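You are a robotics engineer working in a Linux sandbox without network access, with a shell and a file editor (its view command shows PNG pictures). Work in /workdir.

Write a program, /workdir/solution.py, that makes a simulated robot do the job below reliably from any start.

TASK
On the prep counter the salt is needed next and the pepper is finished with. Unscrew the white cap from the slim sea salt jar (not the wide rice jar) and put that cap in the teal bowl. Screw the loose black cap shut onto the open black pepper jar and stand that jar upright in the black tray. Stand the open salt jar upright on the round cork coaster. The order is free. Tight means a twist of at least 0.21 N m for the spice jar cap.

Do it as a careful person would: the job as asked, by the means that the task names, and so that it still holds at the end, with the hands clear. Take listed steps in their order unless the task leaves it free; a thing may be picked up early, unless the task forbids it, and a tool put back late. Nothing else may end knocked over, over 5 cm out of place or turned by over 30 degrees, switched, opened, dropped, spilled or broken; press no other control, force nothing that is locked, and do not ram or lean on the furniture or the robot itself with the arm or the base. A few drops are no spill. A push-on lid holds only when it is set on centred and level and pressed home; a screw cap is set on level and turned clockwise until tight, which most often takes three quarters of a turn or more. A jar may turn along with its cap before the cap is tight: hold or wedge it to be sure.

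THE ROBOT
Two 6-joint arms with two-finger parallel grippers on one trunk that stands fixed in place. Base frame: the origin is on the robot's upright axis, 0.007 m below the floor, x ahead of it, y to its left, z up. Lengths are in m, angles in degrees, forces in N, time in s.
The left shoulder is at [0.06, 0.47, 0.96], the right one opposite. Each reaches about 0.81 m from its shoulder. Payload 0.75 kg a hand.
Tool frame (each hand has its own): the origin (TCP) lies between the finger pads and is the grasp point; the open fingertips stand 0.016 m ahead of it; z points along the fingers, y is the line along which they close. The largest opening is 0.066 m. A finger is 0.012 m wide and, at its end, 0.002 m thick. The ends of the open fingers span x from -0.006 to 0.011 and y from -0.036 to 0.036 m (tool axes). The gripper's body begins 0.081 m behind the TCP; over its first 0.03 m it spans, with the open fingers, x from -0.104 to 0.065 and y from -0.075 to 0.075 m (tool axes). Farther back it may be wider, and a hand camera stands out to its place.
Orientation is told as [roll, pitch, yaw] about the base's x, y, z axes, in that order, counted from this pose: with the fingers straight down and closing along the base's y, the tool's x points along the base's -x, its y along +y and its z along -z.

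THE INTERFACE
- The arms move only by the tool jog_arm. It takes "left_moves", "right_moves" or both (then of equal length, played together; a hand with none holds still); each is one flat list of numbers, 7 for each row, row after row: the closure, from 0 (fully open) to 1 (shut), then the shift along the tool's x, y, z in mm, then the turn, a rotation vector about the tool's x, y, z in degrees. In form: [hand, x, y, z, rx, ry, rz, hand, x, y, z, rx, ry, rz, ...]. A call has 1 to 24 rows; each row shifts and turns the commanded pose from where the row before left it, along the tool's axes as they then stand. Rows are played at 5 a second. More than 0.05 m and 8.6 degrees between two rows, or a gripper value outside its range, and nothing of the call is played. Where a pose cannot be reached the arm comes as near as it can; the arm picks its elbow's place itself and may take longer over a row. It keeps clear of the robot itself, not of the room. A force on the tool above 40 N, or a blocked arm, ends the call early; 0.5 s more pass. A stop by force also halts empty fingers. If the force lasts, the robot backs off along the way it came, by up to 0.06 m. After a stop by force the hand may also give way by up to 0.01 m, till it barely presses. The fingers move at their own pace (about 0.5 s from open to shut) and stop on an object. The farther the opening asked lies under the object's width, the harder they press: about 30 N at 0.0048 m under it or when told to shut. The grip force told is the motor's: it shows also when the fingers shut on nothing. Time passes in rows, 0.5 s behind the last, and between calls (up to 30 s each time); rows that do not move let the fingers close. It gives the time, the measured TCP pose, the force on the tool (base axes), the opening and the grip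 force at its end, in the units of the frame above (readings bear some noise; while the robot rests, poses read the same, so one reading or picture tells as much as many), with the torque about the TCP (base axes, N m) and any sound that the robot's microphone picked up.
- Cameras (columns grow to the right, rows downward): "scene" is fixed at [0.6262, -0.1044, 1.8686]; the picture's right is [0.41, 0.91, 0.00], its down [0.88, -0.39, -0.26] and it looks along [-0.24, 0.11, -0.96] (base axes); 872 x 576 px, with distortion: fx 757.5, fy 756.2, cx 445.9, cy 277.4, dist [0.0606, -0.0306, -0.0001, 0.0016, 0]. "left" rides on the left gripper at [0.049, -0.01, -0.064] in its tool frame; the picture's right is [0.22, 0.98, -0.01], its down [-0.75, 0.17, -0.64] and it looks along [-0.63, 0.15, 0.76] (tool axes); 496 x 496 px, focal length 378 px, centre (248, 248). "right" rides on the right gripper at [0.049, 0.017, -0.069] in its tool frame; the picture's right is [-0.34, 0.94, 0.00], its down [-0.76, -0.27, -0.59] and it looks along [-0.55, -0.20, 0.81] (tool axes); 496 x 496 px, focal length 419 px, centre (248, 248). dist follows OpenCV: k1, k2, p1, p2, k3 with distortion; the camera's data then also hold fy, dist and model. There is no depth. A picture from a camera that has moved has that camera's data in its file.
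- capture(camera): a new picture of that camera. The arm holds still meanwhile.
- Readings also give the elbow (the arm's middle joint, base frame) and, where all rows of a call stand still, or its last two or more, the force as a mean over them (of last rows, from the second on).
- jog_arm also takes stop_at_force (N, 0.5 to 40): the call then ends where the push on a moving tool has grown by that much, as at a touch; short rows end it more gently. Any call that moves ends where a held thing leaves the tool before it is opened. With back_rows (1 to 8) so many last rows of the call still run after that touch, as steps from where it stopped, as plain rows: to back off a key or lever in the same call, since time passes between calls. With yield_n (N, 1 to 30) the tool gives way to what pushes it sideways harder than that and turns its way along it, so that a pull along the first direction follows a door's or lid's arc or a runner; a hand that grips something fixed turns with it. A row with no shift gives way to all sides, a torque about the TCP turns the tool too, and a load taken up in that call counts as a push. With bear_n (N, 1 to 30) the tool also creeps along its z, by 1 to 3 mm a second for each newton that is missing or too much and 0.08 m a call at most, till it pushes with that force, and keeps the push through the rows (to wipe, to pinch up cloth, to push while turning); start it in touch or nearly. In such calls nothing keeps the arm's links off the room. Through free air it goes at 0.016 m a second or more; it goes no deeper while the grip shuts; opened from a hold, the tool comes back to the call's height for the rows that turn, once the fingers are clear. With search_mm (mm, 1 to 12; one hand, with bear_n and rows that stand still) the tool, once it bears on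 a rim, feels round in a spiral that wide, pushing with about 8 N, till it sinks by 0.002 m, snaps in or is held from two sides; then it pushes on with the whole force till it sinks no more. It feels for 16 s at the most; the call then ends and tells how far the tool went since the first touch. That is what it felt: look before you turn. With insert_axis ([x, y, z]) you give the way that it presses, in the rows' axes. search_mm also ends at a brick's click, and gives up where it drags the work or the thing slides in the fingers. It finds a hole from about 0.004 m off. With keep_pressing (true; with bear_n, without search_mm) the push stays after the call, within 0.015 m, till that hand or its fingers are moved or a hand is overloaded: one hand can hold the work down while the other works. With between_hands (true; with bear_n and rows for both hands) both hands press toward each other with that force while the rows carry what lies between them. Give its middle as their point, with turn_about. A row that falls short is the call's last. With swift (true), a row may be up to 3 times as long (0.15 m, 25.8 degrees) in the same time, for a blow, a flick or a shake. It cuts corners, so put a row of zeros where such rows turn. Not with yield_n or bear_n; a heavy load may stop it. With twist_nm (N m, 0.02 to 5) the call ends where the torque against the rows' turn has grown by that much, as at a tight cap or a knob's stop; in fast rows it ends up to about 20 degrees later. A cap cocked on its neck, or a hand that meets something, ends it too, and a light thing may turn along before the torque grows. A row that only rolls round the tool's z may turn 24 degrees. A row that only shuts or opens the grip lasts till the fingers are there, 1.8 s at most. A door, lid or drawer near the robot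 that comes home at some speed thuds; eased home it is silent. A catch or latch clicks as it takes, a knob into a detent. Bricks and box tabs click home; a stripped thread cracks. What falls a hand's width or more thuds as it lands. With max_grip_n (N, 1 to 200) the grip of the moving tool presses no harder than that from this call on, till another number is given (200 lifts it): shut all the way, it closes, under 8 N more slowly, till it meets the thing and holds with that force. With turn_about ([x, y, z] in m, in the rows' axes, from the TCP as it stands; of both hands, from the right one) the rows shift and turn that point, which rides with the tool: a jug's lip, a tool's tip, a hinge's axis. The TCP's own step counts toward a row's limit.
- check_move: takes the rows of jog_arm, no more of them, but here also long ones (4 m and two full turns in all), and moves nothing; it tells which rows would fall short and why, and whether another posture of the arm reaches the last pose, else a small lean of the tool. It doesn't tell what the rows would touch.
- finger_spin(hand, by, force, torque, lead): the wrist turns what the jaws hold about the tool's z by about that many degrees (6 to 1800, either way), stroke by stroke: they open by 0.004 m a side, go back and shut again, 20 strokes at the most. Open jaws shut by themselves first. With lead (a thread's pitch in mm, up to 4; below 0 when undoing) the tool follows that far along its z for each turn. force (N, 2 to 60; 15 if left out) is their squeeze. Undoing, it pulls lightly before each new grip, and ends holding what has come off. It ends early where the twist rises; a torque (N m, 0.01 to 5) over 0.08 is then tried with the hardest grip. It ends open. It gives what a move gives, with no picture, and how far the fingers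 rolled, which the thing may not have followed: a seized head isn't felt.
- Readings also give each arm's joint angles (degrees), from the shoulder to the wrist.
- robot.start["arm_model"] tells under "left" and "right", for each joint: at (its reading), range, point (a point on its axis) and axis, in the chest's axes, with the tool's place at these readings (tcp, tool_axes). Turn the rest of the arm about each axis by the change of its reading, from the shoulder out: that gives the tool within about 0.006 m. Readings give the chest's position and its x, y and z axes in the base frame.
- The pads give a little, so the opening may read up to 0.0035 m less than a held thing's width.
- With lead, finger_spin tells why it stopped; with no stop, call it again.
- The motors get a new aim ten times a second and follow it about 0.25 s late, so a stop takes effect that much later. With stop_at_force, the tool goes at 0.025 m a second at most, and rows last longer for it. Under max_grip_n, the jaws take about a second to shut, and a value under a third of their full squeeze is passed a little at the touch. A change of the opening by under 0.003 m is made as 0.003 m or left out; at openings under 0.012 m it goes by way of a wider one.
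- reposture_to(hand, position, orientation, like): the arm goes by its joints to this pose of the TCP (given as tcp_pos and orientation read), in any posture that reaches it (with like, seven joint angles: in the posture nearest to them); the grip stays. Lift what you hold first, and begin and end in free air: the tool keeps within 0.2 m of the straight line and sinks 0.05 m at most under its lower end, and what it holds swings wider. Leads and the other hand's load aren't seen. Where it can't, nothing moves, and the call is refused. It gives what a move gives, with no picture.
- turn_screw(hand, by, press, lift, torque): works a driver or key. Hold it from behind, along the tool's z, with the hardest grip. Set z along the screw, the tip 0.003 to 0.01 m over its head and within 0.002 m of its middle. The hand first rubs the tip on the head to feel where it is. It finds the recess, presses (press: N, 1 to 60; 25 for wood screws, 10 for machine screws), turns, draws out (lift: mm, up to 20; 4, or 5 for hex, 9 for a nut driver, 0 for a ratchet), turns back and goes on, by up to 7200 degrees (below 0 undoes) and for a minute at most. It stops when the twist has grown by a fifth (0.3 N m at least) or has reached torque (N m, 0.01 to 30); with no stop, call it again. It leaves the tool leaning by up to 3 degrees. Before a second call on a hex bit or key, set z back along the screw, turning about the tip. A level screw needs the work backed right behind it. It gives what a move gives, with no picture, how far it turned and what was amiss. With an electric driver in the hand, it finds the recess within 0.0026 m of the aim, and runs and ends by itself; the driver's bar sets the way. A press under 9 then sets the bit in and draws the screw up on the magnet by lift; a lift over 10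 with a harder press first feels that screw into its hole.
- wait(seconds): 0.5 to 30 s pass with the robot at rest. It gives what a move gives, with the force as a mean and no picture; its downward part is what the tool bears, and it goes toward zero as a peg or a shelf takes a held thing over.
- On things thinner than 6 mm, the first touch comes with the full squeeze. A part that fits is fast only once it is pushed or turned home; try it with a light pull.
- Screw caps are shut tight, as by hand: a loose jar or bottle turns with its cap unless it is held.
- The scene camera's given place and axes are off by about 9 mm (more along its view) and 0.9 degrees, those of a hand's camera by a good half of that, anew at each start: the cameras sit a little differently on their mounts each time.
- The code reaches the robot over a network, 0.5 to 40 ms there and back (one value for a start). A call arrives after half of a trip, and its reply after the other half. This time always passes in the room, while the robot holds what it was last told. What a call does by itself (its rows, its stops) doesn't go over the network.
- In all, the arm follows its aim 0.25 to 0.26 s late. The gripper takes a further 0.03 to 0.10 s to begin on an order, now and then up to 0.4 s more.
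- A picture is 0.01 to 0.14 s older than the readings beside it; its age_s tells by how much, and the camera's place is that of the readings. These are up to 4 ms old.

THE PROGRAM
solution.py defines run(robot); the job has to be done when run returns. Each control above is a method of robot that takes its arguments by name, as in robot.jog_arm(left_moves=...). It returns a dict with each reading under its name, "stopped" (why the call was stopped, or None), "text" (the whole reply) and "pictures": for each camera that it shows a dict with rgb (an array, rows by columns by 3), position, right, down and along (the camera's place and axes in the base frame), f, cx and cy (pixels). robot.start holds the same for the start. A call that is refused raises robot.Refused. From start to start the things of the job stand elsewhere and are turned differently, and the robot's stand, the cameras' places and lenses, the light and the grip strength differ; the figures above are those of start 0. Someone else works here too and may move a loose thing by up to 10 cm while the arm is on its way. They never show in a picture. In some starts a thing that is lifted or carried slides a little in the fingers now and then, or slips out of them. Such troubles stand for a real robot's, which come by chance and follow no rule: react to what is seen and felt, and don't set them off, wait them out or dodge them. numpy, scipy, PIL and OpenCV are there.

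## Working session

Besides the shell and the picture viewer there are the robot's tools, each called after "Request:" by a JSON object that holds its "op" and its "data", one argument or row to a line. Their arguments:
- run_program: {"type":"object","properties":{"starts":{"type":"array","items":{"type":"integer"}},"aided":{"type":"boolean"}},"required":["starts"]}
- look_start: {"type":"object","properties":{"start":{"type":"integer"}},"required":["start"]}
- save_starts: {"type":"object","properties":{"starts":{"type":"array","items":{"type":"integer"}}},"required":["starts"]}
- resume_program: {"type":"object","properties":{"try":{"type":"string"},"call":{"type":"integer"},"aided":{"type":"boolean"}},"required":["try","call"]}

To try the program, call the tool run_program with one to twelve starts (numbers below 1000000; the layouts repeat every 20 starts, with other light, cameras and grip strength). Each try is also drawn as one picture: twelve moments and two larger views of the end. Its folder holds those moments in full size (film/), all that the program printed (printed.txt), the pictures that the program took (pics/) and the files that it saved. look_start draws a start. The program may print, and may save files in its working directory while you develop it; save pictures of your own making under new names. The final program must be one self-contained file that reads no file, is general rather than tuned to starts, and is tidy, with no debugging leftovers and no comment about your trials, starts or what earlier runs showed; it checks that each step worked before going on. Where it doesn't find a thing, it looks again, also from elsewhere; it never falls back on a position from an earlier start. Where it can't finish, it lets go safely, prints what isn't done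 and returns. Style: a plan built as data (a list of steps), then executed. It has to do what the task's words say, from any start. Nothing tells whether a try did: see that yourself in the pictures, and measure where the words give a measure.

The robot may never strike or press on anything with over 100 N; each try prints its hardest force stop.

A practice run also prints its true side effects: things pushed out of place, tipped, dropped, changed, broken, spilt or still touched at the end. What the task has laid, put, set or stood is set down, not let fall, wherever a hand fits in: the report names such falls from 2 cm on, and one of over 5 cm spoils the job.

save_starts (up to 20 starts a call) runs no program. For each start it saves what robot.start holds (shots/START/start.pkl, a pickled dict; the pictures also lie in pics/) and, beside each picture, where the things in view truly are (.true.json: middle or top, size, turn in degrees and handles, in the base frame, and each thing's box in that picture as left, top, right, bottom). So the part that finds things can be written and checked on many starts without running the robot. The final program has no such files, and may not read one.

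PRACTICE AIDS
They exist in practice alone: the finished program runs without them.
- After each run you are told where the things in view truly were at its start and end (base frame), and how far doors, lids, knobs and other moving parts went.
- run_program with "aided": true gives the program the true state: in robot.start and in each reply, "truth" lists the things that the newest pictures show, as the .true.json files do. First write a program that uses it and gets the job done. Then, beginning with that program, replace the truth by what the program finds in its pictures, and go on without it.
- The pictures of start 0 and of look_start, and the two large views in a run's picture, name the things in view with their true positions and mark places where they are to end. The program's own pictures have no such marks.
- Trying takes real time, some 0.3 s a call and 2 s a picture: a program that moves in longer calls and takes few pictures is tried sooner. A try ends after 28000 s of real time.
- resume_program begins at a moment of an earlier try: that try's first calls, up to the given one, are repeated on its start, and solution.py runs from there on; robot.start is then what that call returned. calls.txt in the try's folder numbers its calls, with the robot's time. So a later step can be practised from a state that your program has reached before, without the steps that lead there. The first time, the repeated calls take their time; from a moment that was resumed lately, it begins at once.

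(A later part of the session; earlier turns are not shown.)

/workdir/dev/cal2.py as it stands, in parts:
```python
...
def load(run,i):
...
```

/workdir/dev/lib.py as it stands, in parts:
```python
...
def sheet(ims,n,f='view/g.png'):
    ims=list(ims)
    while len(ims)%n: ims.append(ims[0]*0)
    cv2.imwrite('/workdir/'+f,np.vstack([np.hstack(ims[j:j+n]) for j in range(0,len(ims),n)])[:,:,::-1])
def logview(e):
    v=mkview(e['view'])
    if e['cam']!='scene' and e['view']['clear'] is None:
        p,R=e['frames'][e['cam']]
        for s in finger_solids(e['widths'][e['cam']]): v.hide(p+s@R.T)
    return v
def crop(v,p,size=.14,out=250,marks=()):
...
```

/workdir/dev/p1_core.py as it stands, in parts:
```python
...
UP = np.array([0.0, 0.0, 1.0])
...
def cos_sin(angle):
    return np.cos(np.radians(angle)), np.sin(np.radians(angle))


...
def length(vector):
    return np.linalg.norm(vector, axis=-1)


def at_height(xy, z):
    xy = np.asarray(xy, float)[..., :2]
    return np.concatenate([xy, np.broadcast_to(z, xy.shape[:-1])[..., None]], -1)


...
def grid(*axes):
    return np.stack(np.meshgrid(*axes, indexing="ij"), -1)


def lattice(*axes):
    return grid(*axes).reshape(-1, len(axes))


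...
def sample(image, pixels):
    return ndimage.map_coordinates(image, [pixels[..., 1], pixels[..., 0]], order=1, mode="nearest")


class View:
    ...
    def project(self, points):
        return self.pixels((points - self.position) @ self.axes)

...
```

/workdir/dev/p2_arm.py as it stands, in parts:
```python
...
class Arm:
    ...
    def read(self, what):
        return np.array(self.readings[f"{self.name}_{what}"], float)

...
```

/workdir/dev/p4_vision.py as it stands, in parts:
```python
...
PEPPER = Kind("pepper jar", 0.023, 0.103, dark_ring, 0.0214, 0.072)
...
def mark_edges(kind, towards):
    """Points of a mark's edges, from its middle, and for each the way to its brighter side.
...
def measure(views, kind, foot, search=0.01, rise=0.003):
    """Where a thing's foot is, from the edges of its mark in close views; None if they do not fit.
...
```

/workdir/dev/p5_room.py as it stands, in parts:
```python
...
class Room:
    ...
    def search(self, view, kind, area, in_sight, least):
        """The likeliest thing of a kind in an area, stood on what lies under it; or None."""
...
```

View /workdir/runs/025_start2/film.png

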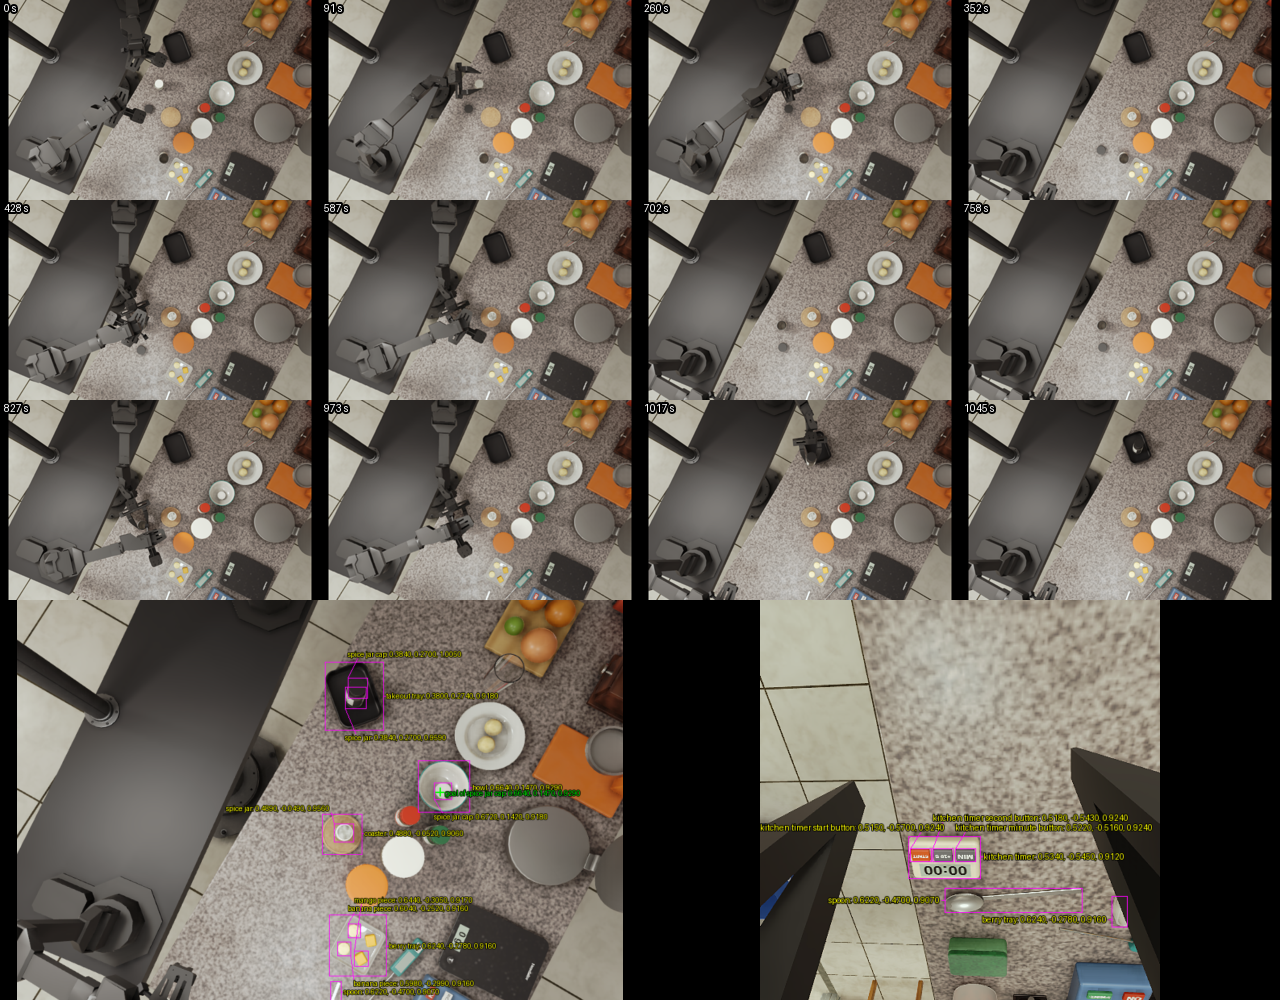

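```bash
cd /workdir && cp solution.py dev/sol_025.py && wc runs/025_start2/printed.txt && grep -v -e '   descend' -e ' err ' -e 'view [0-9]' -e '\.glide' -e '\.swing' -e 'set_opening' -e roll_to -e '\.press' -e survey runs/025_start2/printed.txt | cut -c1-220
```

```text
  1534  18598 109029 runs/025_start2/printed.txt
CAL (0.9017674229426957, [[0.435915112438681, -0.10489827360390046, 2.2112915053621416], [[0.9186993748510152, 0.3938466715168316, -0.029601655079864085], [0.3949112662490673, -0.9148608218944752, 0.08411164219134282], [
#70 t80 .reach_for_cap salt jar
  #70 t80 .clear_hands salt jar
  #71 t80 .work_spot 
   -> work_spot [salt jar@[374.1  63.5 901.8]s1.00 O(0.67 right P([370.4  61.8 953.1] 12/0/-35))]
  #71 t80 .steady salt jar@[374.1  63.5 901.8]s1.00 O(0.67 right P([370.4  61.8 953.1] 12/0/-35))
    #71 t80 .relay salt jar [0.374 0.063 0.902]
    #71 t80 .hover right salt jar P([370.4  61.8 953.1] 12/0/-35) 0.066
    #75 t93 right.descend P([370.4  61.8 953.1] 12/0/-35) 0
     -> descend False
   -> steady [left P([ 374.1   63.5 1002.8] 90/-77/0)]
  #86 t104 .inspect left salt jar P([ 374.1   63.5 1002.8] 90/-77/0) 0.036
    #86 t104 .hover left salt jar P([ 374.1   63.5 1002.8] 90/103/0) 0.066
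    #90 t108 left.descend P([ 374.1   63.5 1002.8] 90/103/0) 0.036
     -> descend False
measure salt jar [-0.772  2.139 -0.212] 9.308311977030005 82 87
   -> inspect P([ 373.3   65.6 1002.8] 90/-77/0)
  #101 t119 left.descend P([ 373.3   65.6 1002.8] 90/-77/0) 0
   -> descend False
#111 t129 .twist left -117 1.2
 -> twist [0 0.45 0.48 0.35 0.24 0.2 -0.01 0.07 0.02 0.03 0.06 0.03]
#146 t181 .lifts_off left
 -> lifts_off True
#153 t188 .carry left P([659.6 148.3 948.8] 54/0/0) bowl
#165 t206 left.descend P([659.6 148.3 948.8] 54/0/0) 0.01
 -> descend False
#179 t220 .clear_hands 
#189 t239 .clear_hands open salt jar coaster
#190 t239 .relay open salt jar [0.372 0.065 0.902]
#190 t239 .pick_up open salt jar O(0.59 right P([371.7  65.3 956.8] 45/0/-20))
  #190 t239 .hover right open salt jar P([371.7  65.3 956.8] 45/0/-20) 0.066
  #194 t247 right.descend P([371.7  65.3 956.8] 45/0/-20) 0
   -> descend False
#206 t258 .set_down right P([487.4 -52.6 963.8] 45/0/-20) coaster
  #206 t258 .carry right P([487.4 -52.6 963.8] 45/0/-20) coaster
  #213 t266 right.descend P([487.4 -52.6 963.8] 45/0/-20) 0.004
   -> descend True
#234 t287 .clear_hands 
#239 t294 .clear_hands pepper jar black cap
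#240 t294 .work_spot 
 -> work_spot [pepper jar@[ 375.  -150.   901.8]s1.00 O(0.10 left P([ 372.1 -147.3  962.9] 12/0/20))]
#240 t294 .relay black cap [ 0.42  -0.255  0.902]
  #240 t294 .pick_up black cap O(0.72 right P([373.8 -57.8 922.8] 70/0/0))
    #240 t294 .hover right black cap P([373.8 -57.8 922.8] 70/0/0) 0.066
    #244 t307 right.descend P([373.8 -57.8 922.8] 70/0/0) 0
     -> descend False
  #259 t322 .set_down right P([ 419.9 -255.   921.3] 70/0/0)
    #259 t322 .carry right P([ 419.9 -255.   921.3] 70/0/0)
    #269 t332 right.descend P([ 419.9 -255.   921.3] 70/0/0) 0.004
     -> descend True
  #282 t344 .clear_hands black cap
#287 t352 .steady pepper jar@[ 375.  -150.   901.8]s1.00 O(0.10 left P([ 372.1 -147.3  962.9] 12/0/20))
  #287 t352 .relay pepper jar [ 0.375 -0.15   0.902]
    #287 t352 .pick_up pepper jar O(0.60 right P([ 529.8 -241.7  956.8] 45/0/-20))
      #287 t352 .hover right pepper jar P([ 529.8 -241.7  956.8] 45/0/-20) 0.066
      #291 t358 right.descend P([ 529.8 -241.7  956.8] 45/0/-20) 0
       -> descend False
    #303 t370 .set_down right P([ 374.7 -150.1  956. ] 45/0/-20)
      #303 t370 .carry right P([ 374.7 -150.1  956. ] 45/0/-20)
      #313 t380 right.descend P([ 374.7 -150.1  956. ] 45/0/-20) 0.004
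       -> descend True
    #331 t398 .clear_hands pepper jar
  #335 t405 .hover left pepper jar P([ 372.7 -142.4  962.9] 12/0/20) 0.066
  #339 t413 left.descend P([ 372.7 -142.4  962.9] 12/0/20) 0
   -> descend False
 -> steady [right P([ 375.6 -145.1 1010.8] 90/89/0)]
#350 t424 .inspect right pepper jar P([ 375.6 -145.1 1010.8] 90/49/0) 0.027
  #350 t424 .hover right pepper jar P([ 375.6 -145.1 1010.8] 90/-131/0) 0.066
  #354 t428 right.descend P([ 375.6 -145.1 1010.8] 90/-131/0) 0.027
   -> descend False
measure pepper jar [ 1.734 -2.534 -3.593] -0.11137279795583307 117 288
 -> inspect P([ 377.3 -147.6 1010.8] 90/49/0)
#364 t438 .pick_up black cap O(0.00 right P([ 418.7 -254.3  920.8] 90/120/0))
  #364 t438 .inspect right black cap P([ 418.7 -254.3  920.8] 90/120/0) 0.056
    #364 t438 .hover right black cap P([ 418.7 -254.3  920.8] 90/-60/0) 0.066
    #369 t444 right.descend P([ 418.7 -254.3  920.8] 90/-60/0) 0.056
     -> descend False
measure black cap [-0.167 -1.337  0.629] -0.9584109828901272 125 144
   -> inspect P([ 418.6 -255.6  920.8] 90/120/0)
  #384 t459 right.descend P([ 418.6 -255.6  920.8] 90/120/0) 0
   -> descend False
#392 t467 .carry right P([ 377.6 -147.6 1010.8] 90/49/0)
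#398 t477 .seat right P([ 377.6 -147.6 1010.8] 90/49/0)
  #399 t479 right.descend P([ 377.6 -147.6 1010.8] 90/49/0) 0.016
   -> descend True
  #411 t491 right.descend P([ 378.9 -147.6 1010.8] 90/49/0) 0.016
   -> descend True
  #426 t506 right.descend P([ 377.6 -146.3 1010.8] 90/49/0) 0.016
   -> descend True
  #440 t520 right.descend P([ 376.3 -147.6 1010.8] 90/49/0) 0.016
   -> descend True
  #455 t536 right.descend P([ 377.6 -148.9 1010.8] 90/49/0) 0.016
   -> descend True
  #470 t551 right.descend P([ 379.2 -149.2 1010.8] 90/49/0) 0.016
   -> descend True
  #482 t563 right.descend P([ 379.2 -146.1 1010.8] 90/49/0) 0.016
   -> descend True
  #495 t577 right.descend P([ 376.1 -146.1 1010.8] 90/49/0) 0.016
   -> descend True
  #511 t593 right.descend P([ 376.1 -149.2 1010.8] 90/49/0) 0.016
   -> descend True
Could not set the black cap on the pepper jar: the cap does not go over the neck.
#522 t604 .recover 
#523 t605 .clear_hands pepper jar black cap
  #525 t606 .set_down right P([ 420.  -240.3  920.5] 90/120/0)
    #525 t606 .carry right P([ 420.  -240.3  920.5] 90/120/0)
    #532 t617 right.descend P([ 420.  -240.3  920.5] 90/120/0) 0.004
     -> descend True
#553 t647 .work_spot 
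 -> work_spot [pepper jar@[ 375.5 -144.6  901.8]s0.97 O(0.10 left P([ 372.6 -141.9  962.9] 12/0/20))]
#553 t647 .relay black cap [ 0.421 -0.239  0.902]
#553 t647 .steady pepper jar@[ 375.5 -144.6  901.8]s0.97 O(0.10 left P([ 372.6 -141.9  962.9] 12/0/20))
  #553 t647 .relay pepper jar [ 0.376 -0.145  0.902]
  #553 t647 .hover left pepper jar P([ 372.6 -141.9  962.9] 12/0/20) 0.066
  #557 t660 left.descend P([ 372.6 -141.9  962.9] 12/0/20) 0
   -> descend False
 -> steady [right P([ 375.5 -144.6 1010.8] 90/89/0)]
#568 t670 .inspect right pepper jar P([ 375.5 -144.6 1010.8] 90/49/0) 0.027
  #568 t670 .hover right pepper jar P([ 375.5 -144.6 1010.8] 90/-131/0) 0.066
  #572 t675 right.descend P([ 375.5 -144.6 1010.8] 90/-131/0) 0.027
   -> descend False
measure pepper jar [ 2.223 -2.414 -3.606] -0.49075678809344453 111 288
Could not set the black cap on the pepper jar: a close look does not show the pepper jar.
#582 t684 .recover 
  #582 t684 .clear_hands 
#591 t700 .clear_hands pepper jar black cap
#592 t700 .work_spot 
 -> work_spot [pepper jar@[ 375.9 -144.1  901.8]s0.99 O(0.10 left P([ 373.  -141.4  962.9] 12/0/20))]
#592 t700 .relay black cap [ 0.421 -0.239  0.902]
#592 t700 .steady pepper jar@[ 375.9 -144.1  901.8]s0.99 O(0.10 left P([ 373.  -141.4  962.9] 12/0/20))
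  #592 t700 .relay pepper jar [ 0.376 -0.144  0.902]
  #592 t700 .hover left pepper jar P([ 373.  -141.4  962.9] 12/0/20) 0.066
  #596 t714 left.descend P([ 373.  -141.4  962.9] 12/0/20) 0
   -> descend False
 -> steady [right P([ 375.9 -144.1 1010.8] 90/89/0)]
#608 t725 .inspect right pepper jar P([ 375.9 -144.1 1010.8] 90/49/0) 0.027
  #608 t725 .hover right pepper jar P([ 375.9 -144.1 1010.8] 90/-131/0) 0.066
  #612 t730 right.descend P([ 375.9 -144.1 1010.8] 90/-131/0) 0.027
   -> descend False
measure pepper jar [ 3.202 -1.426 -3.705] -1.0108718894157134 105 288
Could not set the black cap on the pepper jar: a close look does not show the pepper jar.
#623 t740 .recover 
  #623 t740 .clear_hands 
#633 t757 .clear_hands pepper jar black cap
#634 t757 .work_spot 
 -> work_spot [pepper jar@[ 376.8 -142.8  901.8]s0.99 O(0.10 left P([ 373.8 -140.1  962.9] 12/0/20))]
#634 t757 .relay black cap [ 0.421 -0.239  0.902]
#634 t757 .steady pepper jar@[ 376.8 -142.8  901.8]s0.99 O(0.10 left P([ 373.8 -140.1  962.9] 12/0/20))
  #634 t757 .relay pepper jar [ 0.377 -0.143  0.902]
  #634 t757 .hover left pepper jar P([ 373.8 -140.1  962.9] 12/0/20) 0.066
  #638 t770 left.descend P([ 373.8 -140.1  962.9] 12/0/20) 0
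   -> descend False
 -> steady [right P([ 376.8 -142.8 1010.8] 90/89/0)]
#649 t781 .inspect right pepper jar P([ 376.8 -142.8 1010.8] 90/49/0) 0.027
  #649 t781 .hover right pepper jar P([ 376.8 -142.8 1010.8] 90/-131/0) 0.066
  #653 t786 right.descend P([ 376.8 -142.8 1010.8] 90/-131/0) 0.027
   -> descend False
measure pepper jar [ 3.712 -1.43  -3.834] 1.803017725566005 118 288
 -> inspect P([ 380.5 -144.2 1010.8] 90/49/0)
#662 t794 .pick_up black cap O(0.01 right P([ 420.9 -239.2  920.8] 90/120/0))
  #662 t794 .inspect right black cap P([ 420.9 -239.2  920.8] 90/120/0) 0.056
    #662 t794 .hover right black cap P([ 420.9 -239.2  920.8] 90/-60/0) 0.066
    #667 t800 right.descend P([ 420.9 -239.2  920.8] 90/-60/0) 0.056
     -> descend False
measure black cap [-1.092 -1.719  0.671] -2.9962097219857258 104 144
   -> inspect P([ 419.8 -240.9  920.8] 90/120/0)
  #681 t814 right.descend P([ 419.8 -240.9  920.8] 90/120/0) 0
   -> descend False
#689 t822 .carry right P([ 380.1 -144.2 1010.8] 90/49/0)
#695 t832 .seat right P([ 380.1 -144.2 1010.8] 90/49/0)
  #696 t834 right.descend P([ 380.1 -144.2 1010.8] 90/49/0) 0.016
   -> descend True
  #712 t850 right.descend P([ 381.4 -144.2 1010.8] 90/49/0) 0.016
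   -> descend True
  #732 t870 right.descend P([ 380.1 -142.9 1010.8] 90/49/0) 0.016
   -> descend True
  #748 t886 right.descend P([ 378.8 -144.2 1010.8] 90/49/0) 0.016
   -> descend True
#768 t906 .twist right 128.5 0.42
 -> twist [0 -0.02 -0.09 0.02 0.01 0 0.04 -0.07 0.06]
#782 t924 .twist right 128.5 0.42
 -> twist [0 0.03 0 -0.03 0.03 0.01 0.04 -0.05 -0.06]
#796 t941 .twist right 128.5 0.42
 -> twist [0 0 0 0.01 0.02 -0.05 0.02 0.05 0.02]
#810 t958 .twist right 128.5 0.42
 -> twist [0 0.04 0.22 0.33 0.38 0.39 0.46]
#819 t968 .clear_hands shut pepper jar tray
#829 t986 .relay shut pepper jar [ 0.378 -0.142  0.902]
#829 t986 .pick_up shut pepper jar O(1.61 left P([ 378.  -141.8  956.8] 30/0/-20))
  #829 t986 .hover left shut pepper jar P([ 378.  -141.8  956.8] 30/0/-20) 0.066
  #833 t992 left.descend P([ 378.  -141.8  956.8] 30/0/-20) 0
   -> descend False
#844 t1003 .set_down left P([382.2 271.4 962.5] 30/0/-20) tray
  #844 t1003 .carry left P([382.2 271.4 962.5] 30/0/-20) tray
  #860 t1020 left.descend P([382.2 271.4 962.5] 30/0/-20) 0.004
   -> descend True
#877 t1037 .clear_hands 
The job is done.
                                                                                                                                                                                                                            
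```

```bash
cd /workdir && ls -l --time-style=full-iso solution.py runs/025_start2/*.* runs/025_start11/*.* | cut -c20-; ls runs/025_start2/pics | wc -l; ls runs/025_start2/pics | head -30; head -20 runs/025_start2/calls.txt | cut -c1-200; grep -e 'measure' -e 'view [0-9]* [lr]' -e 'Could' -e 'twist \[' runs/025_start2/printed.txt runs/025_start11/printed.txt
```

```text
agent     17911 1970-01-01 00:00:00.000000000 +0000 runs/025_start11/calls.txt
agent   1597041 1970-01-01 00:00:00.000000000 +0000 runs/025_start11/film.png
agent 126540962 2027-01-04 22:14:11.468426811 +0000 runs/025_start11/log.pkl
agent    110362 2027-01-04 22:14:11.468426811 +0000 runs/025_start11/printed.txt
agent     81904 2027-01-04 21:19:36.400267456 +0000 runs/025_start11/solution.py
agent     17754 1970-01-01 00:00:00.000000000 +0000 runs/025_start2/calls.txt
agent   1639000 1970-01-01 00:00:00.000000000 +0000 runs/025_start2/film.png
agent 124485019 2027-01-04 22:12:38.752422901 +0000 runs/025_start2/log.pkl
agent    109029 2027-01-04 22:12:38.752422901 +0000 runs/025_start2/printed.txt
agent     81904 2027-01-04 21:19:53.792407775 +0000 runs/025_start2/solution.py
agent     81904 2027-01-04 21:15:52.928279249 +0000 solution.py
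186
000_left.json
000_left.png
000_right.json
000_right.png
000_scene.json
000_scene.png
006_scene.json
006_scene.png
009_right.json
009_right.png
013_right.json
013_right.png
016_right.json
016_right.png
020_right.json
020_right.png
023_right.json
023_right.png
027_right.json
027_right.png
030_right.json
030_right.png
034_right.json
034_right.png
037_right.json
037_right.png
041_right.json
041_right.png
047_left.json
047_left.png
1 2.0 s reposture_to
2 2.7 s jog_arm
3 4.6 s reposture_to
4 5.3 s jog_arm
5 5.4 s capture
6 6.9 s reposture_to
7 7.6 s jog_arm
8 7.7 s capture
9 10.3 s reposture_to
10 11.0 s jog_arm
11 11.1 s capture
12 13.7 s reposture_to
13 14.4 s jog_arm
14 14.5 s capture
15 17.3 s reposture_to
16 18.0 s jog_arm
17 18.1 s capture
18 21.2 s reposture_to
19 22.0 s jog_arm
20 22.0 s capture
runs/025_start2/printed.txt:    view 4 left
runs/025_start2/printed.txt:    view 5 left
runs/025_start2/printed.txt:measure salt jar [-0.772  2.139 -0.212] 9.308311977030005 82 87
runs/025_start2/printed.txt: -> twist [0 0.45 0.48 0.35 0.24 0.2 -0.01 0.07 0.02 0.03 0.06 0.03]
runs/025_start2/printed.txt:  view 29 right
runs/025_start2/printed.txt:  view 30 right
runs/025_start2/printed.txt:measure pepper jar [ 1.734 -2.534 -3.593] -0.11137279795583307 117 288
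runs/025_start2/printed.txt:    view 32 right
runs/025_start2/printed.txt:    view 33 right
runs/025_start2/printed.txt:measure black cap [-0.167 -1.337  0.629] -0.9584109828901272 125 144
runs/025_start2/printed.txt:Could not set the black cap on the pepper jar: the cap does not go over the neck.
runs/025_start2/printed.txt:  view 42 right
runs/025_start2/printed.txt:  view 43 right
runs/025_start2/printed.txt:measure pepper jar [ 2.223 -2.414 -3.606] -0.49075678809344453 111 288
runs/025_start2/printed.txt:Could not set the black cap on the pepper jar: a close look does not show the pepper jar.
runs/025_start2/printed.txt:  view 48 right
runs/025_start2/printed.txt:  view 49 right
runs/025_start2/printed.txt:measure pepper jar [ 3.202 -1.426 -3.705] -1.0108718894157134 105 288
runs/025_start2/printed.txt:Could not set the black cap on the pepper jar: a close look does not show the pepper jar.
runs/025_start2/printed.txt:  view 54 right
runs/025_start2/printed.txt:  view 55 right
runs/025_start2/printed.txt:measure pepper jar [ 3.712 -1.43  -3.834] 1.803017725566005 118 288
runs/025_start2/printed.txt:    view 57 right
runs/025_start2/printed.txt:    view 58 right
runs/025_start2/printed.txt:measure black cap [-1.092 -1.719  0.671] -2.9962097219857258 104 144
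runs/025_start2/printed.txt: -> twist [0 -0.02 -0.09 0.02 0.01 0 0.04 -0.07 0.06]
runs/025_start2/printed.txt: -> twist [0 0.03 0 -0.03 0.03 0.01 0.04 -0.05 -0.06]
runs/025_start2/printed.txt: -> twist [0 0 0 0.01 0.02 -0.05 0.02 0.05 0.02]
runs/025_start2/printed.txt: -> twist [0 0.04 0.22 0.33 0.38 0.39 0.46]
runs/025_start11/printed.txt:    view 8 left
runs/025_start11/printed.txt:    view 9 left
runs/025_start11/printed.txt:measure salt jar [-2.232  2.155  0.299] 11.326782880254763 75 88
runs/025_start11/printed.txt: -> twist [0 0.42 0.46 0.38 0.27 0.2 0.03 0.09 0.07 0.07 0.02 0.06]
runs/025_start11/printed.txt:  view 32 right
runs/025_start11/printed.txt:  view 33 right
runs/025_start11/printed.txt:measure pepper jar [ 0.963 -2.203 -3.338] 32.74765804181045 132 288
runs/025_start11/printed.txt:    view 35 right
runs/025_start11/printed.txt:    view 36 right
runs/025_start11/printed.txt:measure black cap [ 0.046 -0.538  0.334] 7.051655640083462 124 144
runs/025_start11/printed.txt:Could not set the black cap on the pepper jar: the cap does not go over the neck.
runs/025_start11/printed.txt:  view 48 right
runs/025_start11/printed.txt:  view 49 right
runs/025_start11/printed.txt:measure pepper jar [ 2.911 -1.872 -3.369] 13.112805701801863 111 288
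runs/025_start11/printed.txt:Could not set the black cap on the pepper jar: a close look does not show the pepper jar.
runs/025_start11/printed.txt:  view 54 right
runs/025_start11/printed.txt:  view 55 right
runs/025_start11/printed.txt:measure pepper jar [ 0.673 -2.492 -3.492] 33.83073229154182 137 288
runs/025_start11/printed.txt:    view 57 right
runs/025_start11/printed.txt:    view 58 right
runs/025_start11/printed.txt:measure black cap [ 0.806 -1.089  1.023] 7.186543185320625 116 144
runs/025_start11/printed.txt: -> twist [0 -0.03 -0.02 0 -0.03 -0.01 -0.01 0.04 -0.01]
runs/025_start11/printed.txt: -> twist [0 -0.01 -0.04 0 0.02 0.01 0.02 0.01 0.01]
runs/025_start11/printed.txt: -> twist [0 -0.03 0 -0.02 -0.02 0 0.03 0.01 0]
runs/025_start11/printed.txt: -> twist [0 0.05 0.25 0.24 0.3 0.4 0.36 0.53]
```

```bash
cd /workdir && cat > dev/tm.py <<'EOF'
exec(open('dev/lib.py').read())
ims=[]
for run,idx in (('025_start2',(29,30)),('025_start11',(32,33))):
    L=pickle.load(open(f'runs/{run}/log.pkl','rb'))
    V=[logview(L[i]) for i in idx]; z=L[idx[0]]['counter']
    T=[t for i in idx for t in L[i]['truth'] if len(t.get('size',[]))==3 and abs(t['size'][0]-.046)<.001 and t['centre'][0]<.5]
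    print(T, z)
    f=at_height(T[0]['centre'],z)
    m=measure(V,PEPPER,f)
    for v in V:
        ims.append(crop(v,f+.085*UP,.08,500))
        c=(m if m is not None else f)+PEPPER.mark_height*UP
        ims.append(crop(v,f+.085*UP,.08,500,[(c+mark_edges(PEPPER,UP)[0],(255,0,0)),(f+PEPPER.mark_height*UP+mark_edges(PEPPER,UP)[0],(0,255,0))]))
sheet(ims,4)
EOF
python dev/tm.py
```

```text
[{'name': 'spice jar', 'centre': [0.375, -0.145, 0.955], 'size': [0.046, 0.046, 0.103], 'yaw': -172.0, 'tilt': 0, 'foot_top_z': [0.903, 1.006]}, {'name': 'spice jar', 'centre': [0.375, -0.145, 0.955], 'size': [0.046, 0.046, 0.103], 'yaw': -172.0, 'tilt': 0, 'foot_top_z': [0.903, 1.006]}] 0.9017674229426957
measure pepper jar [ 2.29 -2.6  -3.5 ] -0.6085403630448144 118 288
[{'name': 'spice jar', 'centre': [0.39, -0.163, 0.949], 'size': [0.046, 0.046, 0.103], 'yaw': 160.0, 'tilt': 0, 'foot_top_z': [0.898, 1.001]}, {'name': 'spice jar', 'centre': [0.39, -0.163, 0.949], 'size': [0.046, 0.046, 0.103], 'yaw': 160.0, 'tilt': 0, 'foot_top_z': [0.898, 1.001]}] 0.8975313898997421
measure pepper jar [ 0.87 -0.82 -3.39] 33.995405315451556 133 288
```

View /workdir/view/g.png

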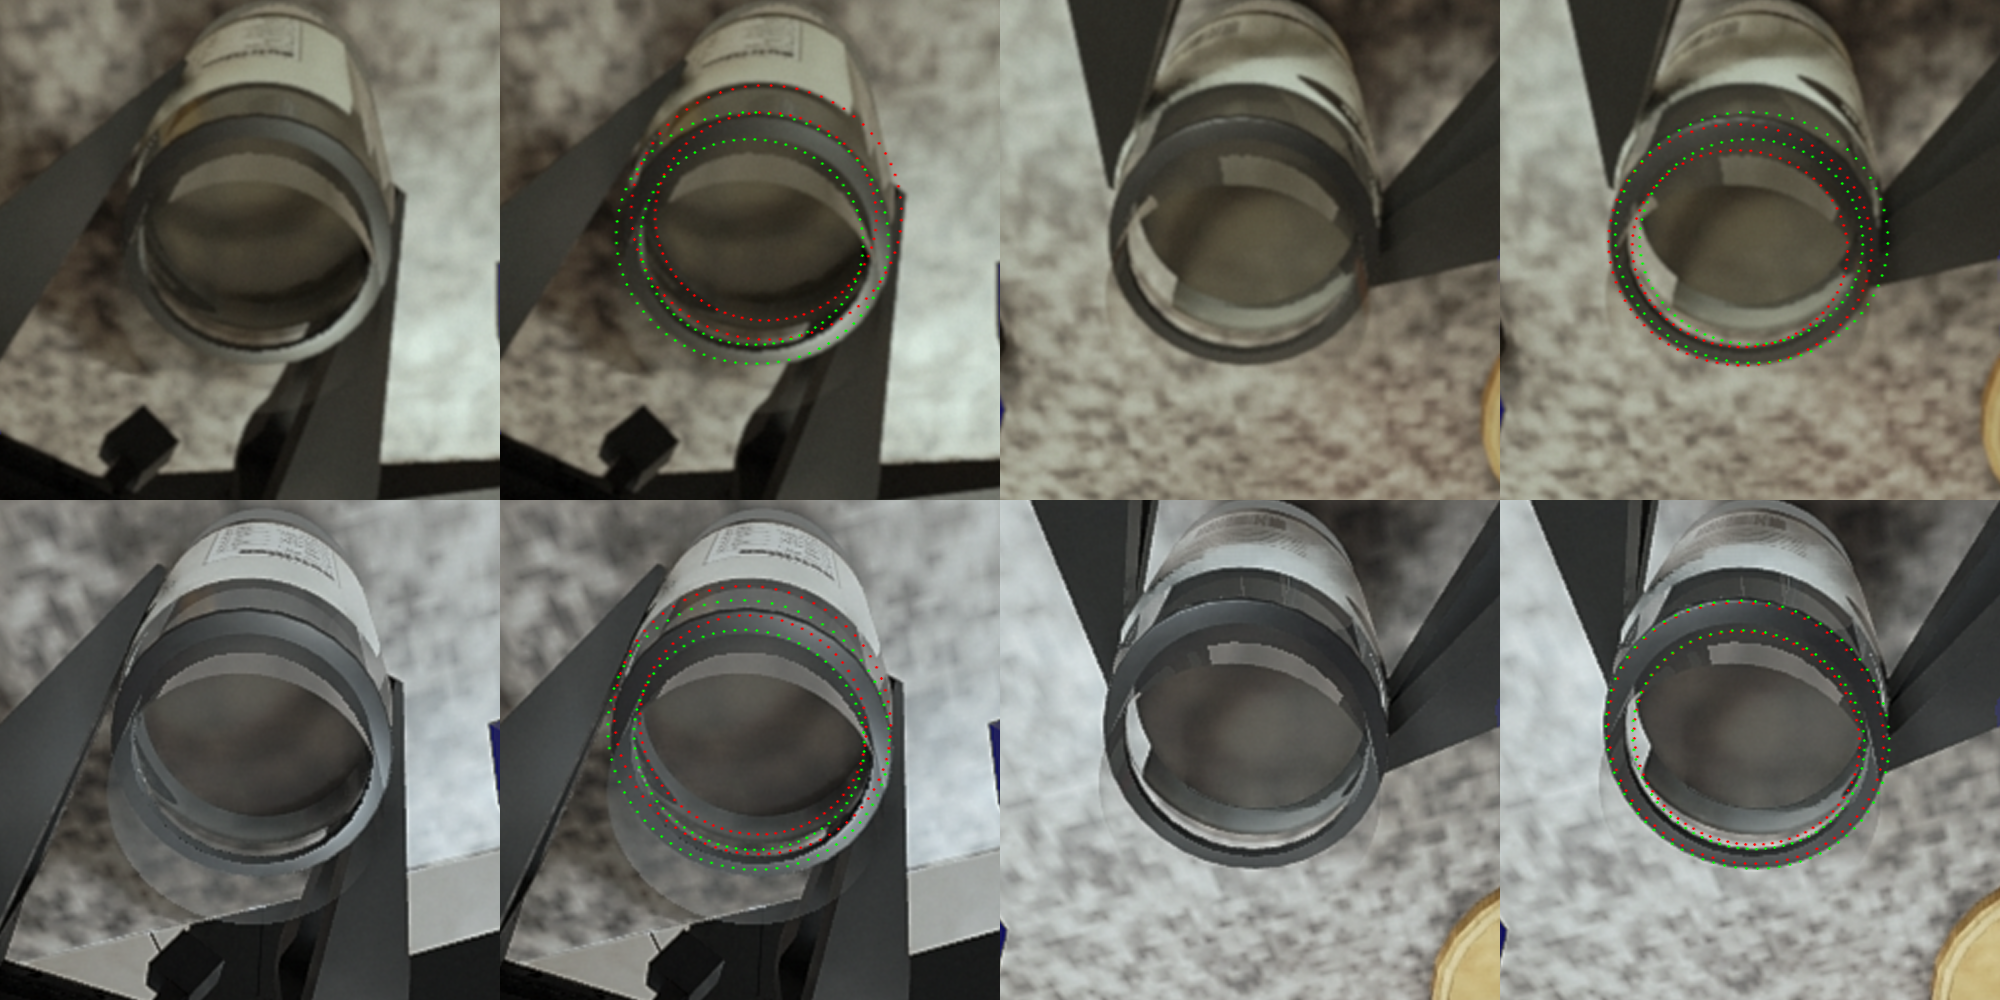

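```bash
cd /workdir && cat > dev/pairs.py <<'EOF'
# collect close-look view pairs from traced runs into dev/pairs.pkl
exec(open('dev/lib.py').read())
import re,os
out=pickle.load(open('dev/pairs.pkl','rb')) if os.path.exists('dev/pairs.pkl') else {}
for run in sys.argv[1:]:
    lines=open(f'{run}/printed.txt').read().split('\n'); L=None
    for i,l in enumerate(lines):
        if l.startswith('measure'):
            idx=[]; j=i-1
            while re.match(r' *view \d+ [lr]',lines[j]) or 'roll_to' in lines[j] or ' err ' in lines[j]:
                m=re.match(r' *view (\d+)',lines[j])
                if m: idx.insert(0,int(m[1]))
                j-=1
            if not idx: continue
            while '.inspect' not in lines[j]: j-=1
            p=np.array(re.search(r'P\(\[([^\]]*)\]',lines[j])[1].split(),float)/1000
            L=L or pickle.load(open(f'{run}/log.pkl','rb'))
            out[os.path.basename(run),idx[0]]=dict(kind=re.match(r'measure ([a-z ]*) \[',l)[1],guess=at_height(p,L[idx[0]]['counter']),views=[L[k] for k in idx])
pickle.dump(out,open('dev/pairs.pkl','wb')); print([(k,v['kind']) for k,v in out.items()])
EOF
python dev/pairs.py runs/025_start2 runs/025_start11
python - <<'EOF'
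import pickle
for r in ('017','018','020'):
    L=pickle.load(open(f'/workdir/runs/{r}_start11/log.pkl','rb')); print(r,[(i,e['tag'],e['cam'][0]) for i,e in enumerate(L)])
EOF
cat > dev/tm.py <<'EOF'
exec(open('dev/lib.py').read())
P=pickle.load(open('dev/pairs.pkl','rb')); ims=[]
for k,e in P.items():
    if e['kind']!='pepper jar': continue
    for x in e['views']: ims.append(crop(logview(x),e['guess']+.085*UP,.075,1000))
im=np.hstack([ims[8],ims[9]]); sheet([np.clip(im*1.5,0,255).astype(np.uint8)],1)
EOF
python dev/tm.py
```

```text
[(('025_start2', 4), 'salt jar'), (('025_start2', 29), 'pepper jar'), (('025_start2', 32), 'black cap'), (('025_start2', 42), 'pepper jar'), (('025_start2', 48), 'pepper jar'), (('025_start2', 54), 'pepper jar'), (('025_start2', 57), 'black cap'), (('025_start11', 8), 'salt jar'), (('025_start11', 32), 'pepper jar'), (('025_start11', 35), 'black cap'), (('025_start11', 48), 'pepper jar'), (('025_start11', 54), 'pepper jar'), (('025_start11', 57), 'black cap')]
017 [(0, 'hovercap', 'r'), (1, 'hovercap', 'r'), (2, 'atcap', 'r'), (3, 'gripcap', 'r'), (4, 'hoverhold', 's'), (5, 'hold', 'l'), (6, 'held', 'l'), (7, 'ring', 'r'), (8, 'ring', 'r'), (9, 'ring', 'r'), (10, 'ring', 'r'), (11, 'ring', 'l'), (12, 'hovercap', 'r'), (13, 'hovercap', 'r'), (14, 'atcap', 'r'), (15, 'gripcap', 'r'), (16, 'in', 'l'), (17, 'in', 'r'), (18, 'in', 'l'), (19, 'in', 'r'), (20, 'in', 'l'), (21, 'in', 'r'), (22, 'in', 'l'), (23, 'in', 'r'), (24, 'in', 'l'), (25, 'in', 'r'), (26, 'in', 'l'), (27, 'in', 'r')]
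018 [(0, 'screwed', 'l'), (1, 'screwed', 'l'), (2, 'screwed', 'l'), (3, 'screwed', 'l'), (4, 'shut', 'r'), (5, 'shut', 'l'), (6, '', 's'), (7, 'hovershut', 'l'), (8, 'gripshut', 'l'), (9, 'overtray', 'l'), (10, 'overtray', 's'), (11, 'placed', 'l'), (12, 'survey', 's'), (13, '', 's'), (14, 'hoverjar', 's')]
020 [(0, '', 's'), (1, 'hoverjar', 's'), (2, 'gripjar', 'r'), (3, 'carryjar', 'r'), (4, 'carryjar', 's'), (5, 'survey', 's'), (6, 'hoverhold', 's'), (7, 'hold', 'r'), (8, 'held', 'r'), (9, 'hoversalt', 'l'), (10, 'lifted', 'l'), (11, 'lifted', 'r'), (12, 'opensalt', 'r'), (13, 'opensalt', 's'), (14, 'overbowl', 'l'), (15, 'overbowl', 's'), (16, 'inbowl', 'l'), (17, 'inbowl', 's'), (18, 'bowl', 's'), (19, 'opensalt', 's'), (20, 'opensalt', 'l'), (21, 'opensalt', 'l'), (22, 'opensalt', 'l'), (23, 'hoverjar', 's'), (24, 'gripjar', 'r'), (25, 'carryjar', 'r'), (26, 'carryjar', 's'), (27, 'end', 's'), (28, 'end', 'r'), (29, 'end', 'l'), (30, 'end', 'l')]
```

View /workdir/view/g.png

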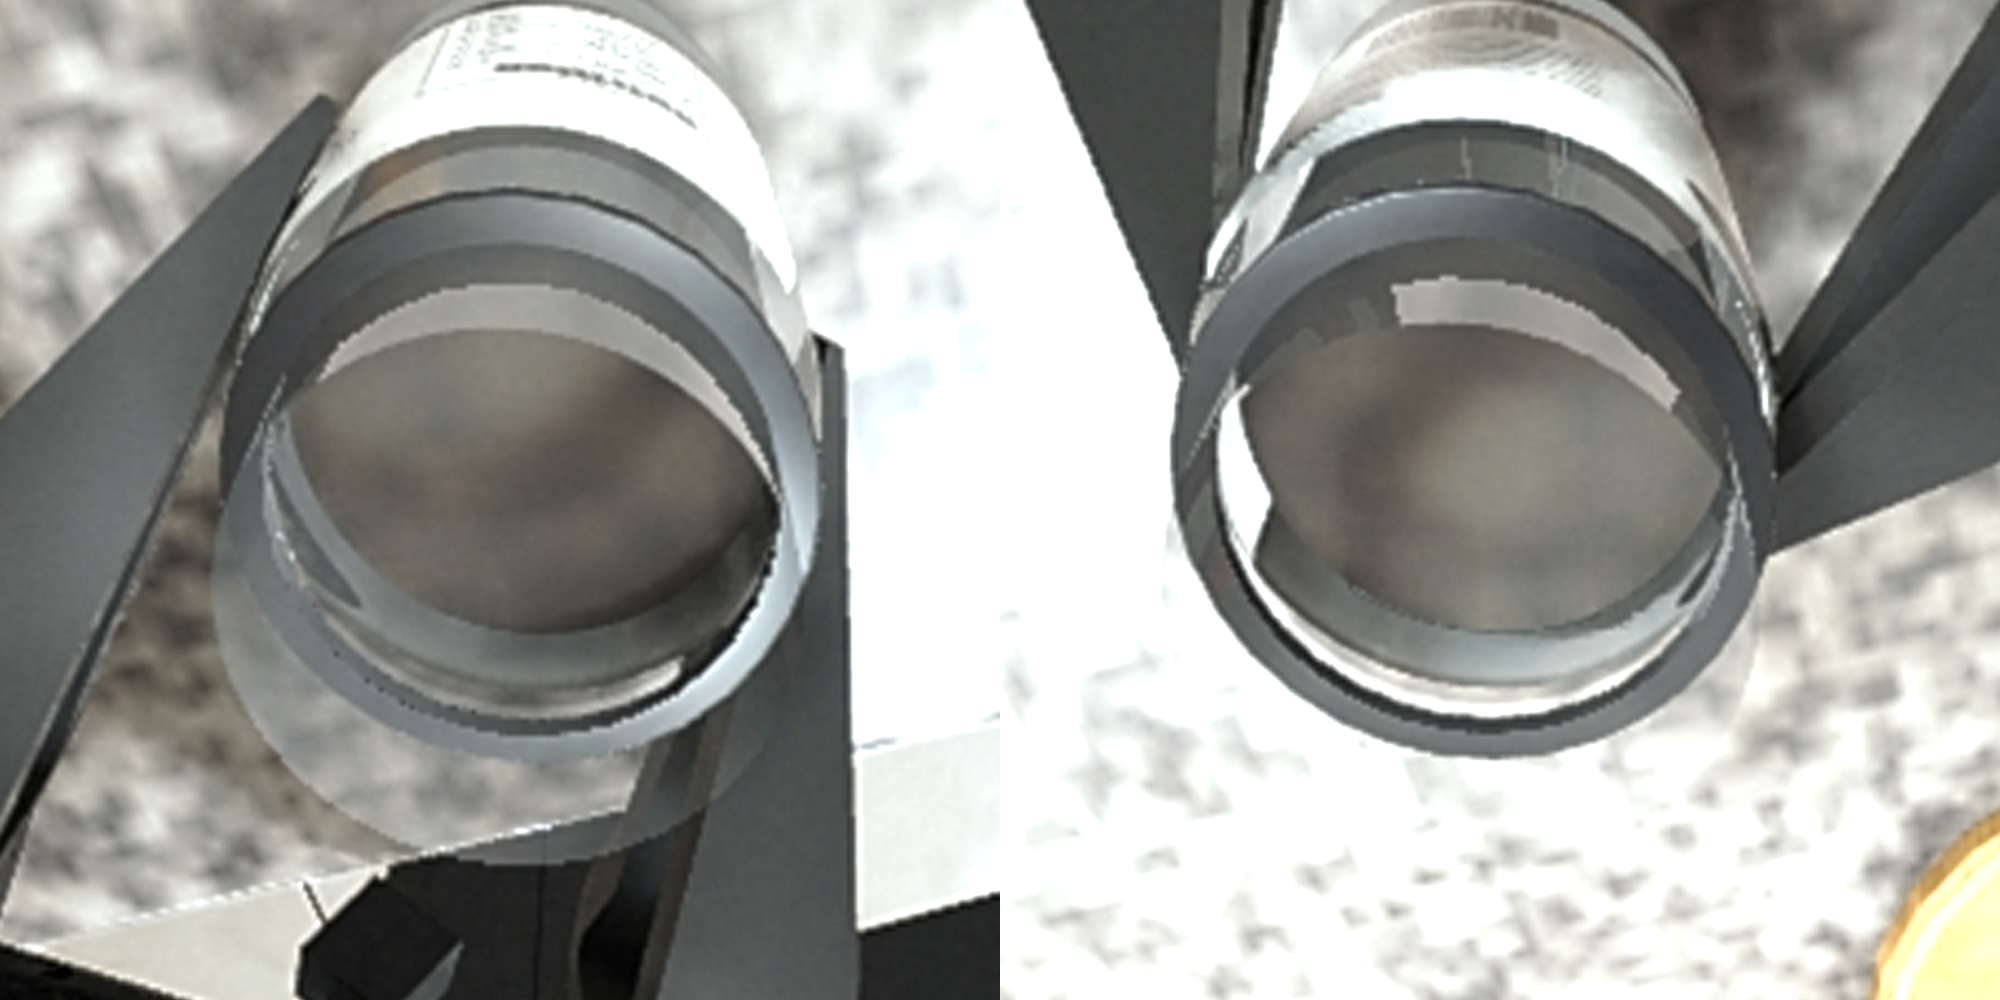

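```bash
cd /workdir && cat > dev/tm.py <<'EOF'
exec(open('dev/lib.py').read())
P=pickle.load(open('dev/pairs.pkl','rb'))
G=[([logview(x) for x in e['views']],e['guess']) for k,e in P.items() if e['kind']=='pepper jar']
def resp(v,img,c,r,z,ang):
    a0=np.degrees(np.arctan2(*(v.position-c)[1::-1])); o=at_height(np.stack(cos_sin(a0+ang),-1),0)
    w=c+r[...,None,None]*o+z[...,None,None]*UP
    u=v.project(w); n=(v.project(w+1e-4*np.cross(UP,o))-u)[...,::-1]*[-1,1]; n/=length(n)[...,None]
    return sample(img,u+1.2*n)-sample(img,u-1.2*n)
C=[]
for V,g in G:
    I=[np.sqrt(cv2.GaussianBlur(v.grey,(0,0),.8)) for v in V]
    best=None
    for d in lattice(np.arange(-.004,.0041,.0005),np.arange(-.004,.0041,.0005),np.arange(-.002,.0021,.0005)):
        s=sum(np.minimum(abs(resp(v,i,g+d,np.array(.0214),np.array(.0848),np.arange(0,360,6))),.7).sum() for v,i in zip(V,I))
        if best is None or s>best[0]: best=s,d
    print(best[0],best[1]*1000); C.append((V,I,g+best[1]))
pickle.dump([c for _,_,c in C],open('dev/cent.pkl','wb'))
rz=grid(np.arange(.012,.027,.0001),np.arange(.06,.112,.0002))
ims=[]
for ang in (np.arange(-70,71,5),np.arange(110,251,5)):
    R=np.array([resp(v,i,c,rz[...,0],rz[...,1],ang) for V,I,c in C for v,i in zip(V,I)])
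    A=np.minimum(abs(R),.6).mean((0,3)); S=np.clip(R,-.6,.6).mean((0,3))
    pk=np.argwhere((A==ndimage.maximum_filter(A,(21,25)))&(A>.25))
    for i,j in pk: print(ang[0],rz[i,j]*1000,A[i,j].round(2),S[i,j].round(2))
    ims+=[cv2.resize(np.dstack([A/.6*255]*3),None,fx=3,fy=3).astype(np.uint8),cv2.resize(np.dstack([128+S/.6*127]*3),None,fx=3,fy=3).astype(np.uint8)]
sheet(ims,2)
EOF
python dev/tm.py
```

```text
71.80727 [-0.5 -1.   1. ]
71.67993 [-0.5 -1.   0.5]
72.193146 [0.5 0.  1. ]
71.479225 [1. 0. 1.]
74.44899 [-0.5 -1.5  0.5]
74.81579 [ 1. -1.  1.]
74.8577 [-0.5 -1.5  1. ]
-70 [12.5 62.4] 0.28 0.03
-70 [17.1 89.8] 0.53 -0.48
-70 [ 18.3 103.2] 0.5 0.24
-70 [20.7 63.4] 0.54 0.51
-70 [21.3 66.2] 0.54 0.49
-70 [21.4 85. ] 0.56 0.33
-70 [22.5 73. ] 0.57 0.39
-70 [23.2 60.2] 0.45 -0.22
-70 [ 24.2 110.4] 0.27 0.03
-70 [26.5 60. ] 0.3 -0.09
110 [12.  95.4] 0.53 -0.02
110 [ 13.4 111. ] 0.34 -0.18
110 [ 15.5 108.4] 0.35 -0.19
110 [ 17.1 105.8] 0.36 -0.2
110 [18.3 69.6] 0.45 0.21
110 [18.5 83. ] 0.58 -0.46
110 [21.  85.6] 0.54 0.3
110 [21.6 92.6] 0.29 0.06
110 [21.7 72.2] 0.51 0.01
110 [ 22.7 104. ] 0.28 0.02
110 [23.5 60. ] 0.42 0.25
110 [24.1 95.6] 0.32 -0.05
110 [ 24.8 102.6] 0.29 0.01
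110 [ 24.8 111.8] 0.28 0.02
110 [25.6 99.2] 0.29 0.05
110 [26.9 85.8] 0.3 -0.02
110 [26.9 99.8] 0.29 0.0
```

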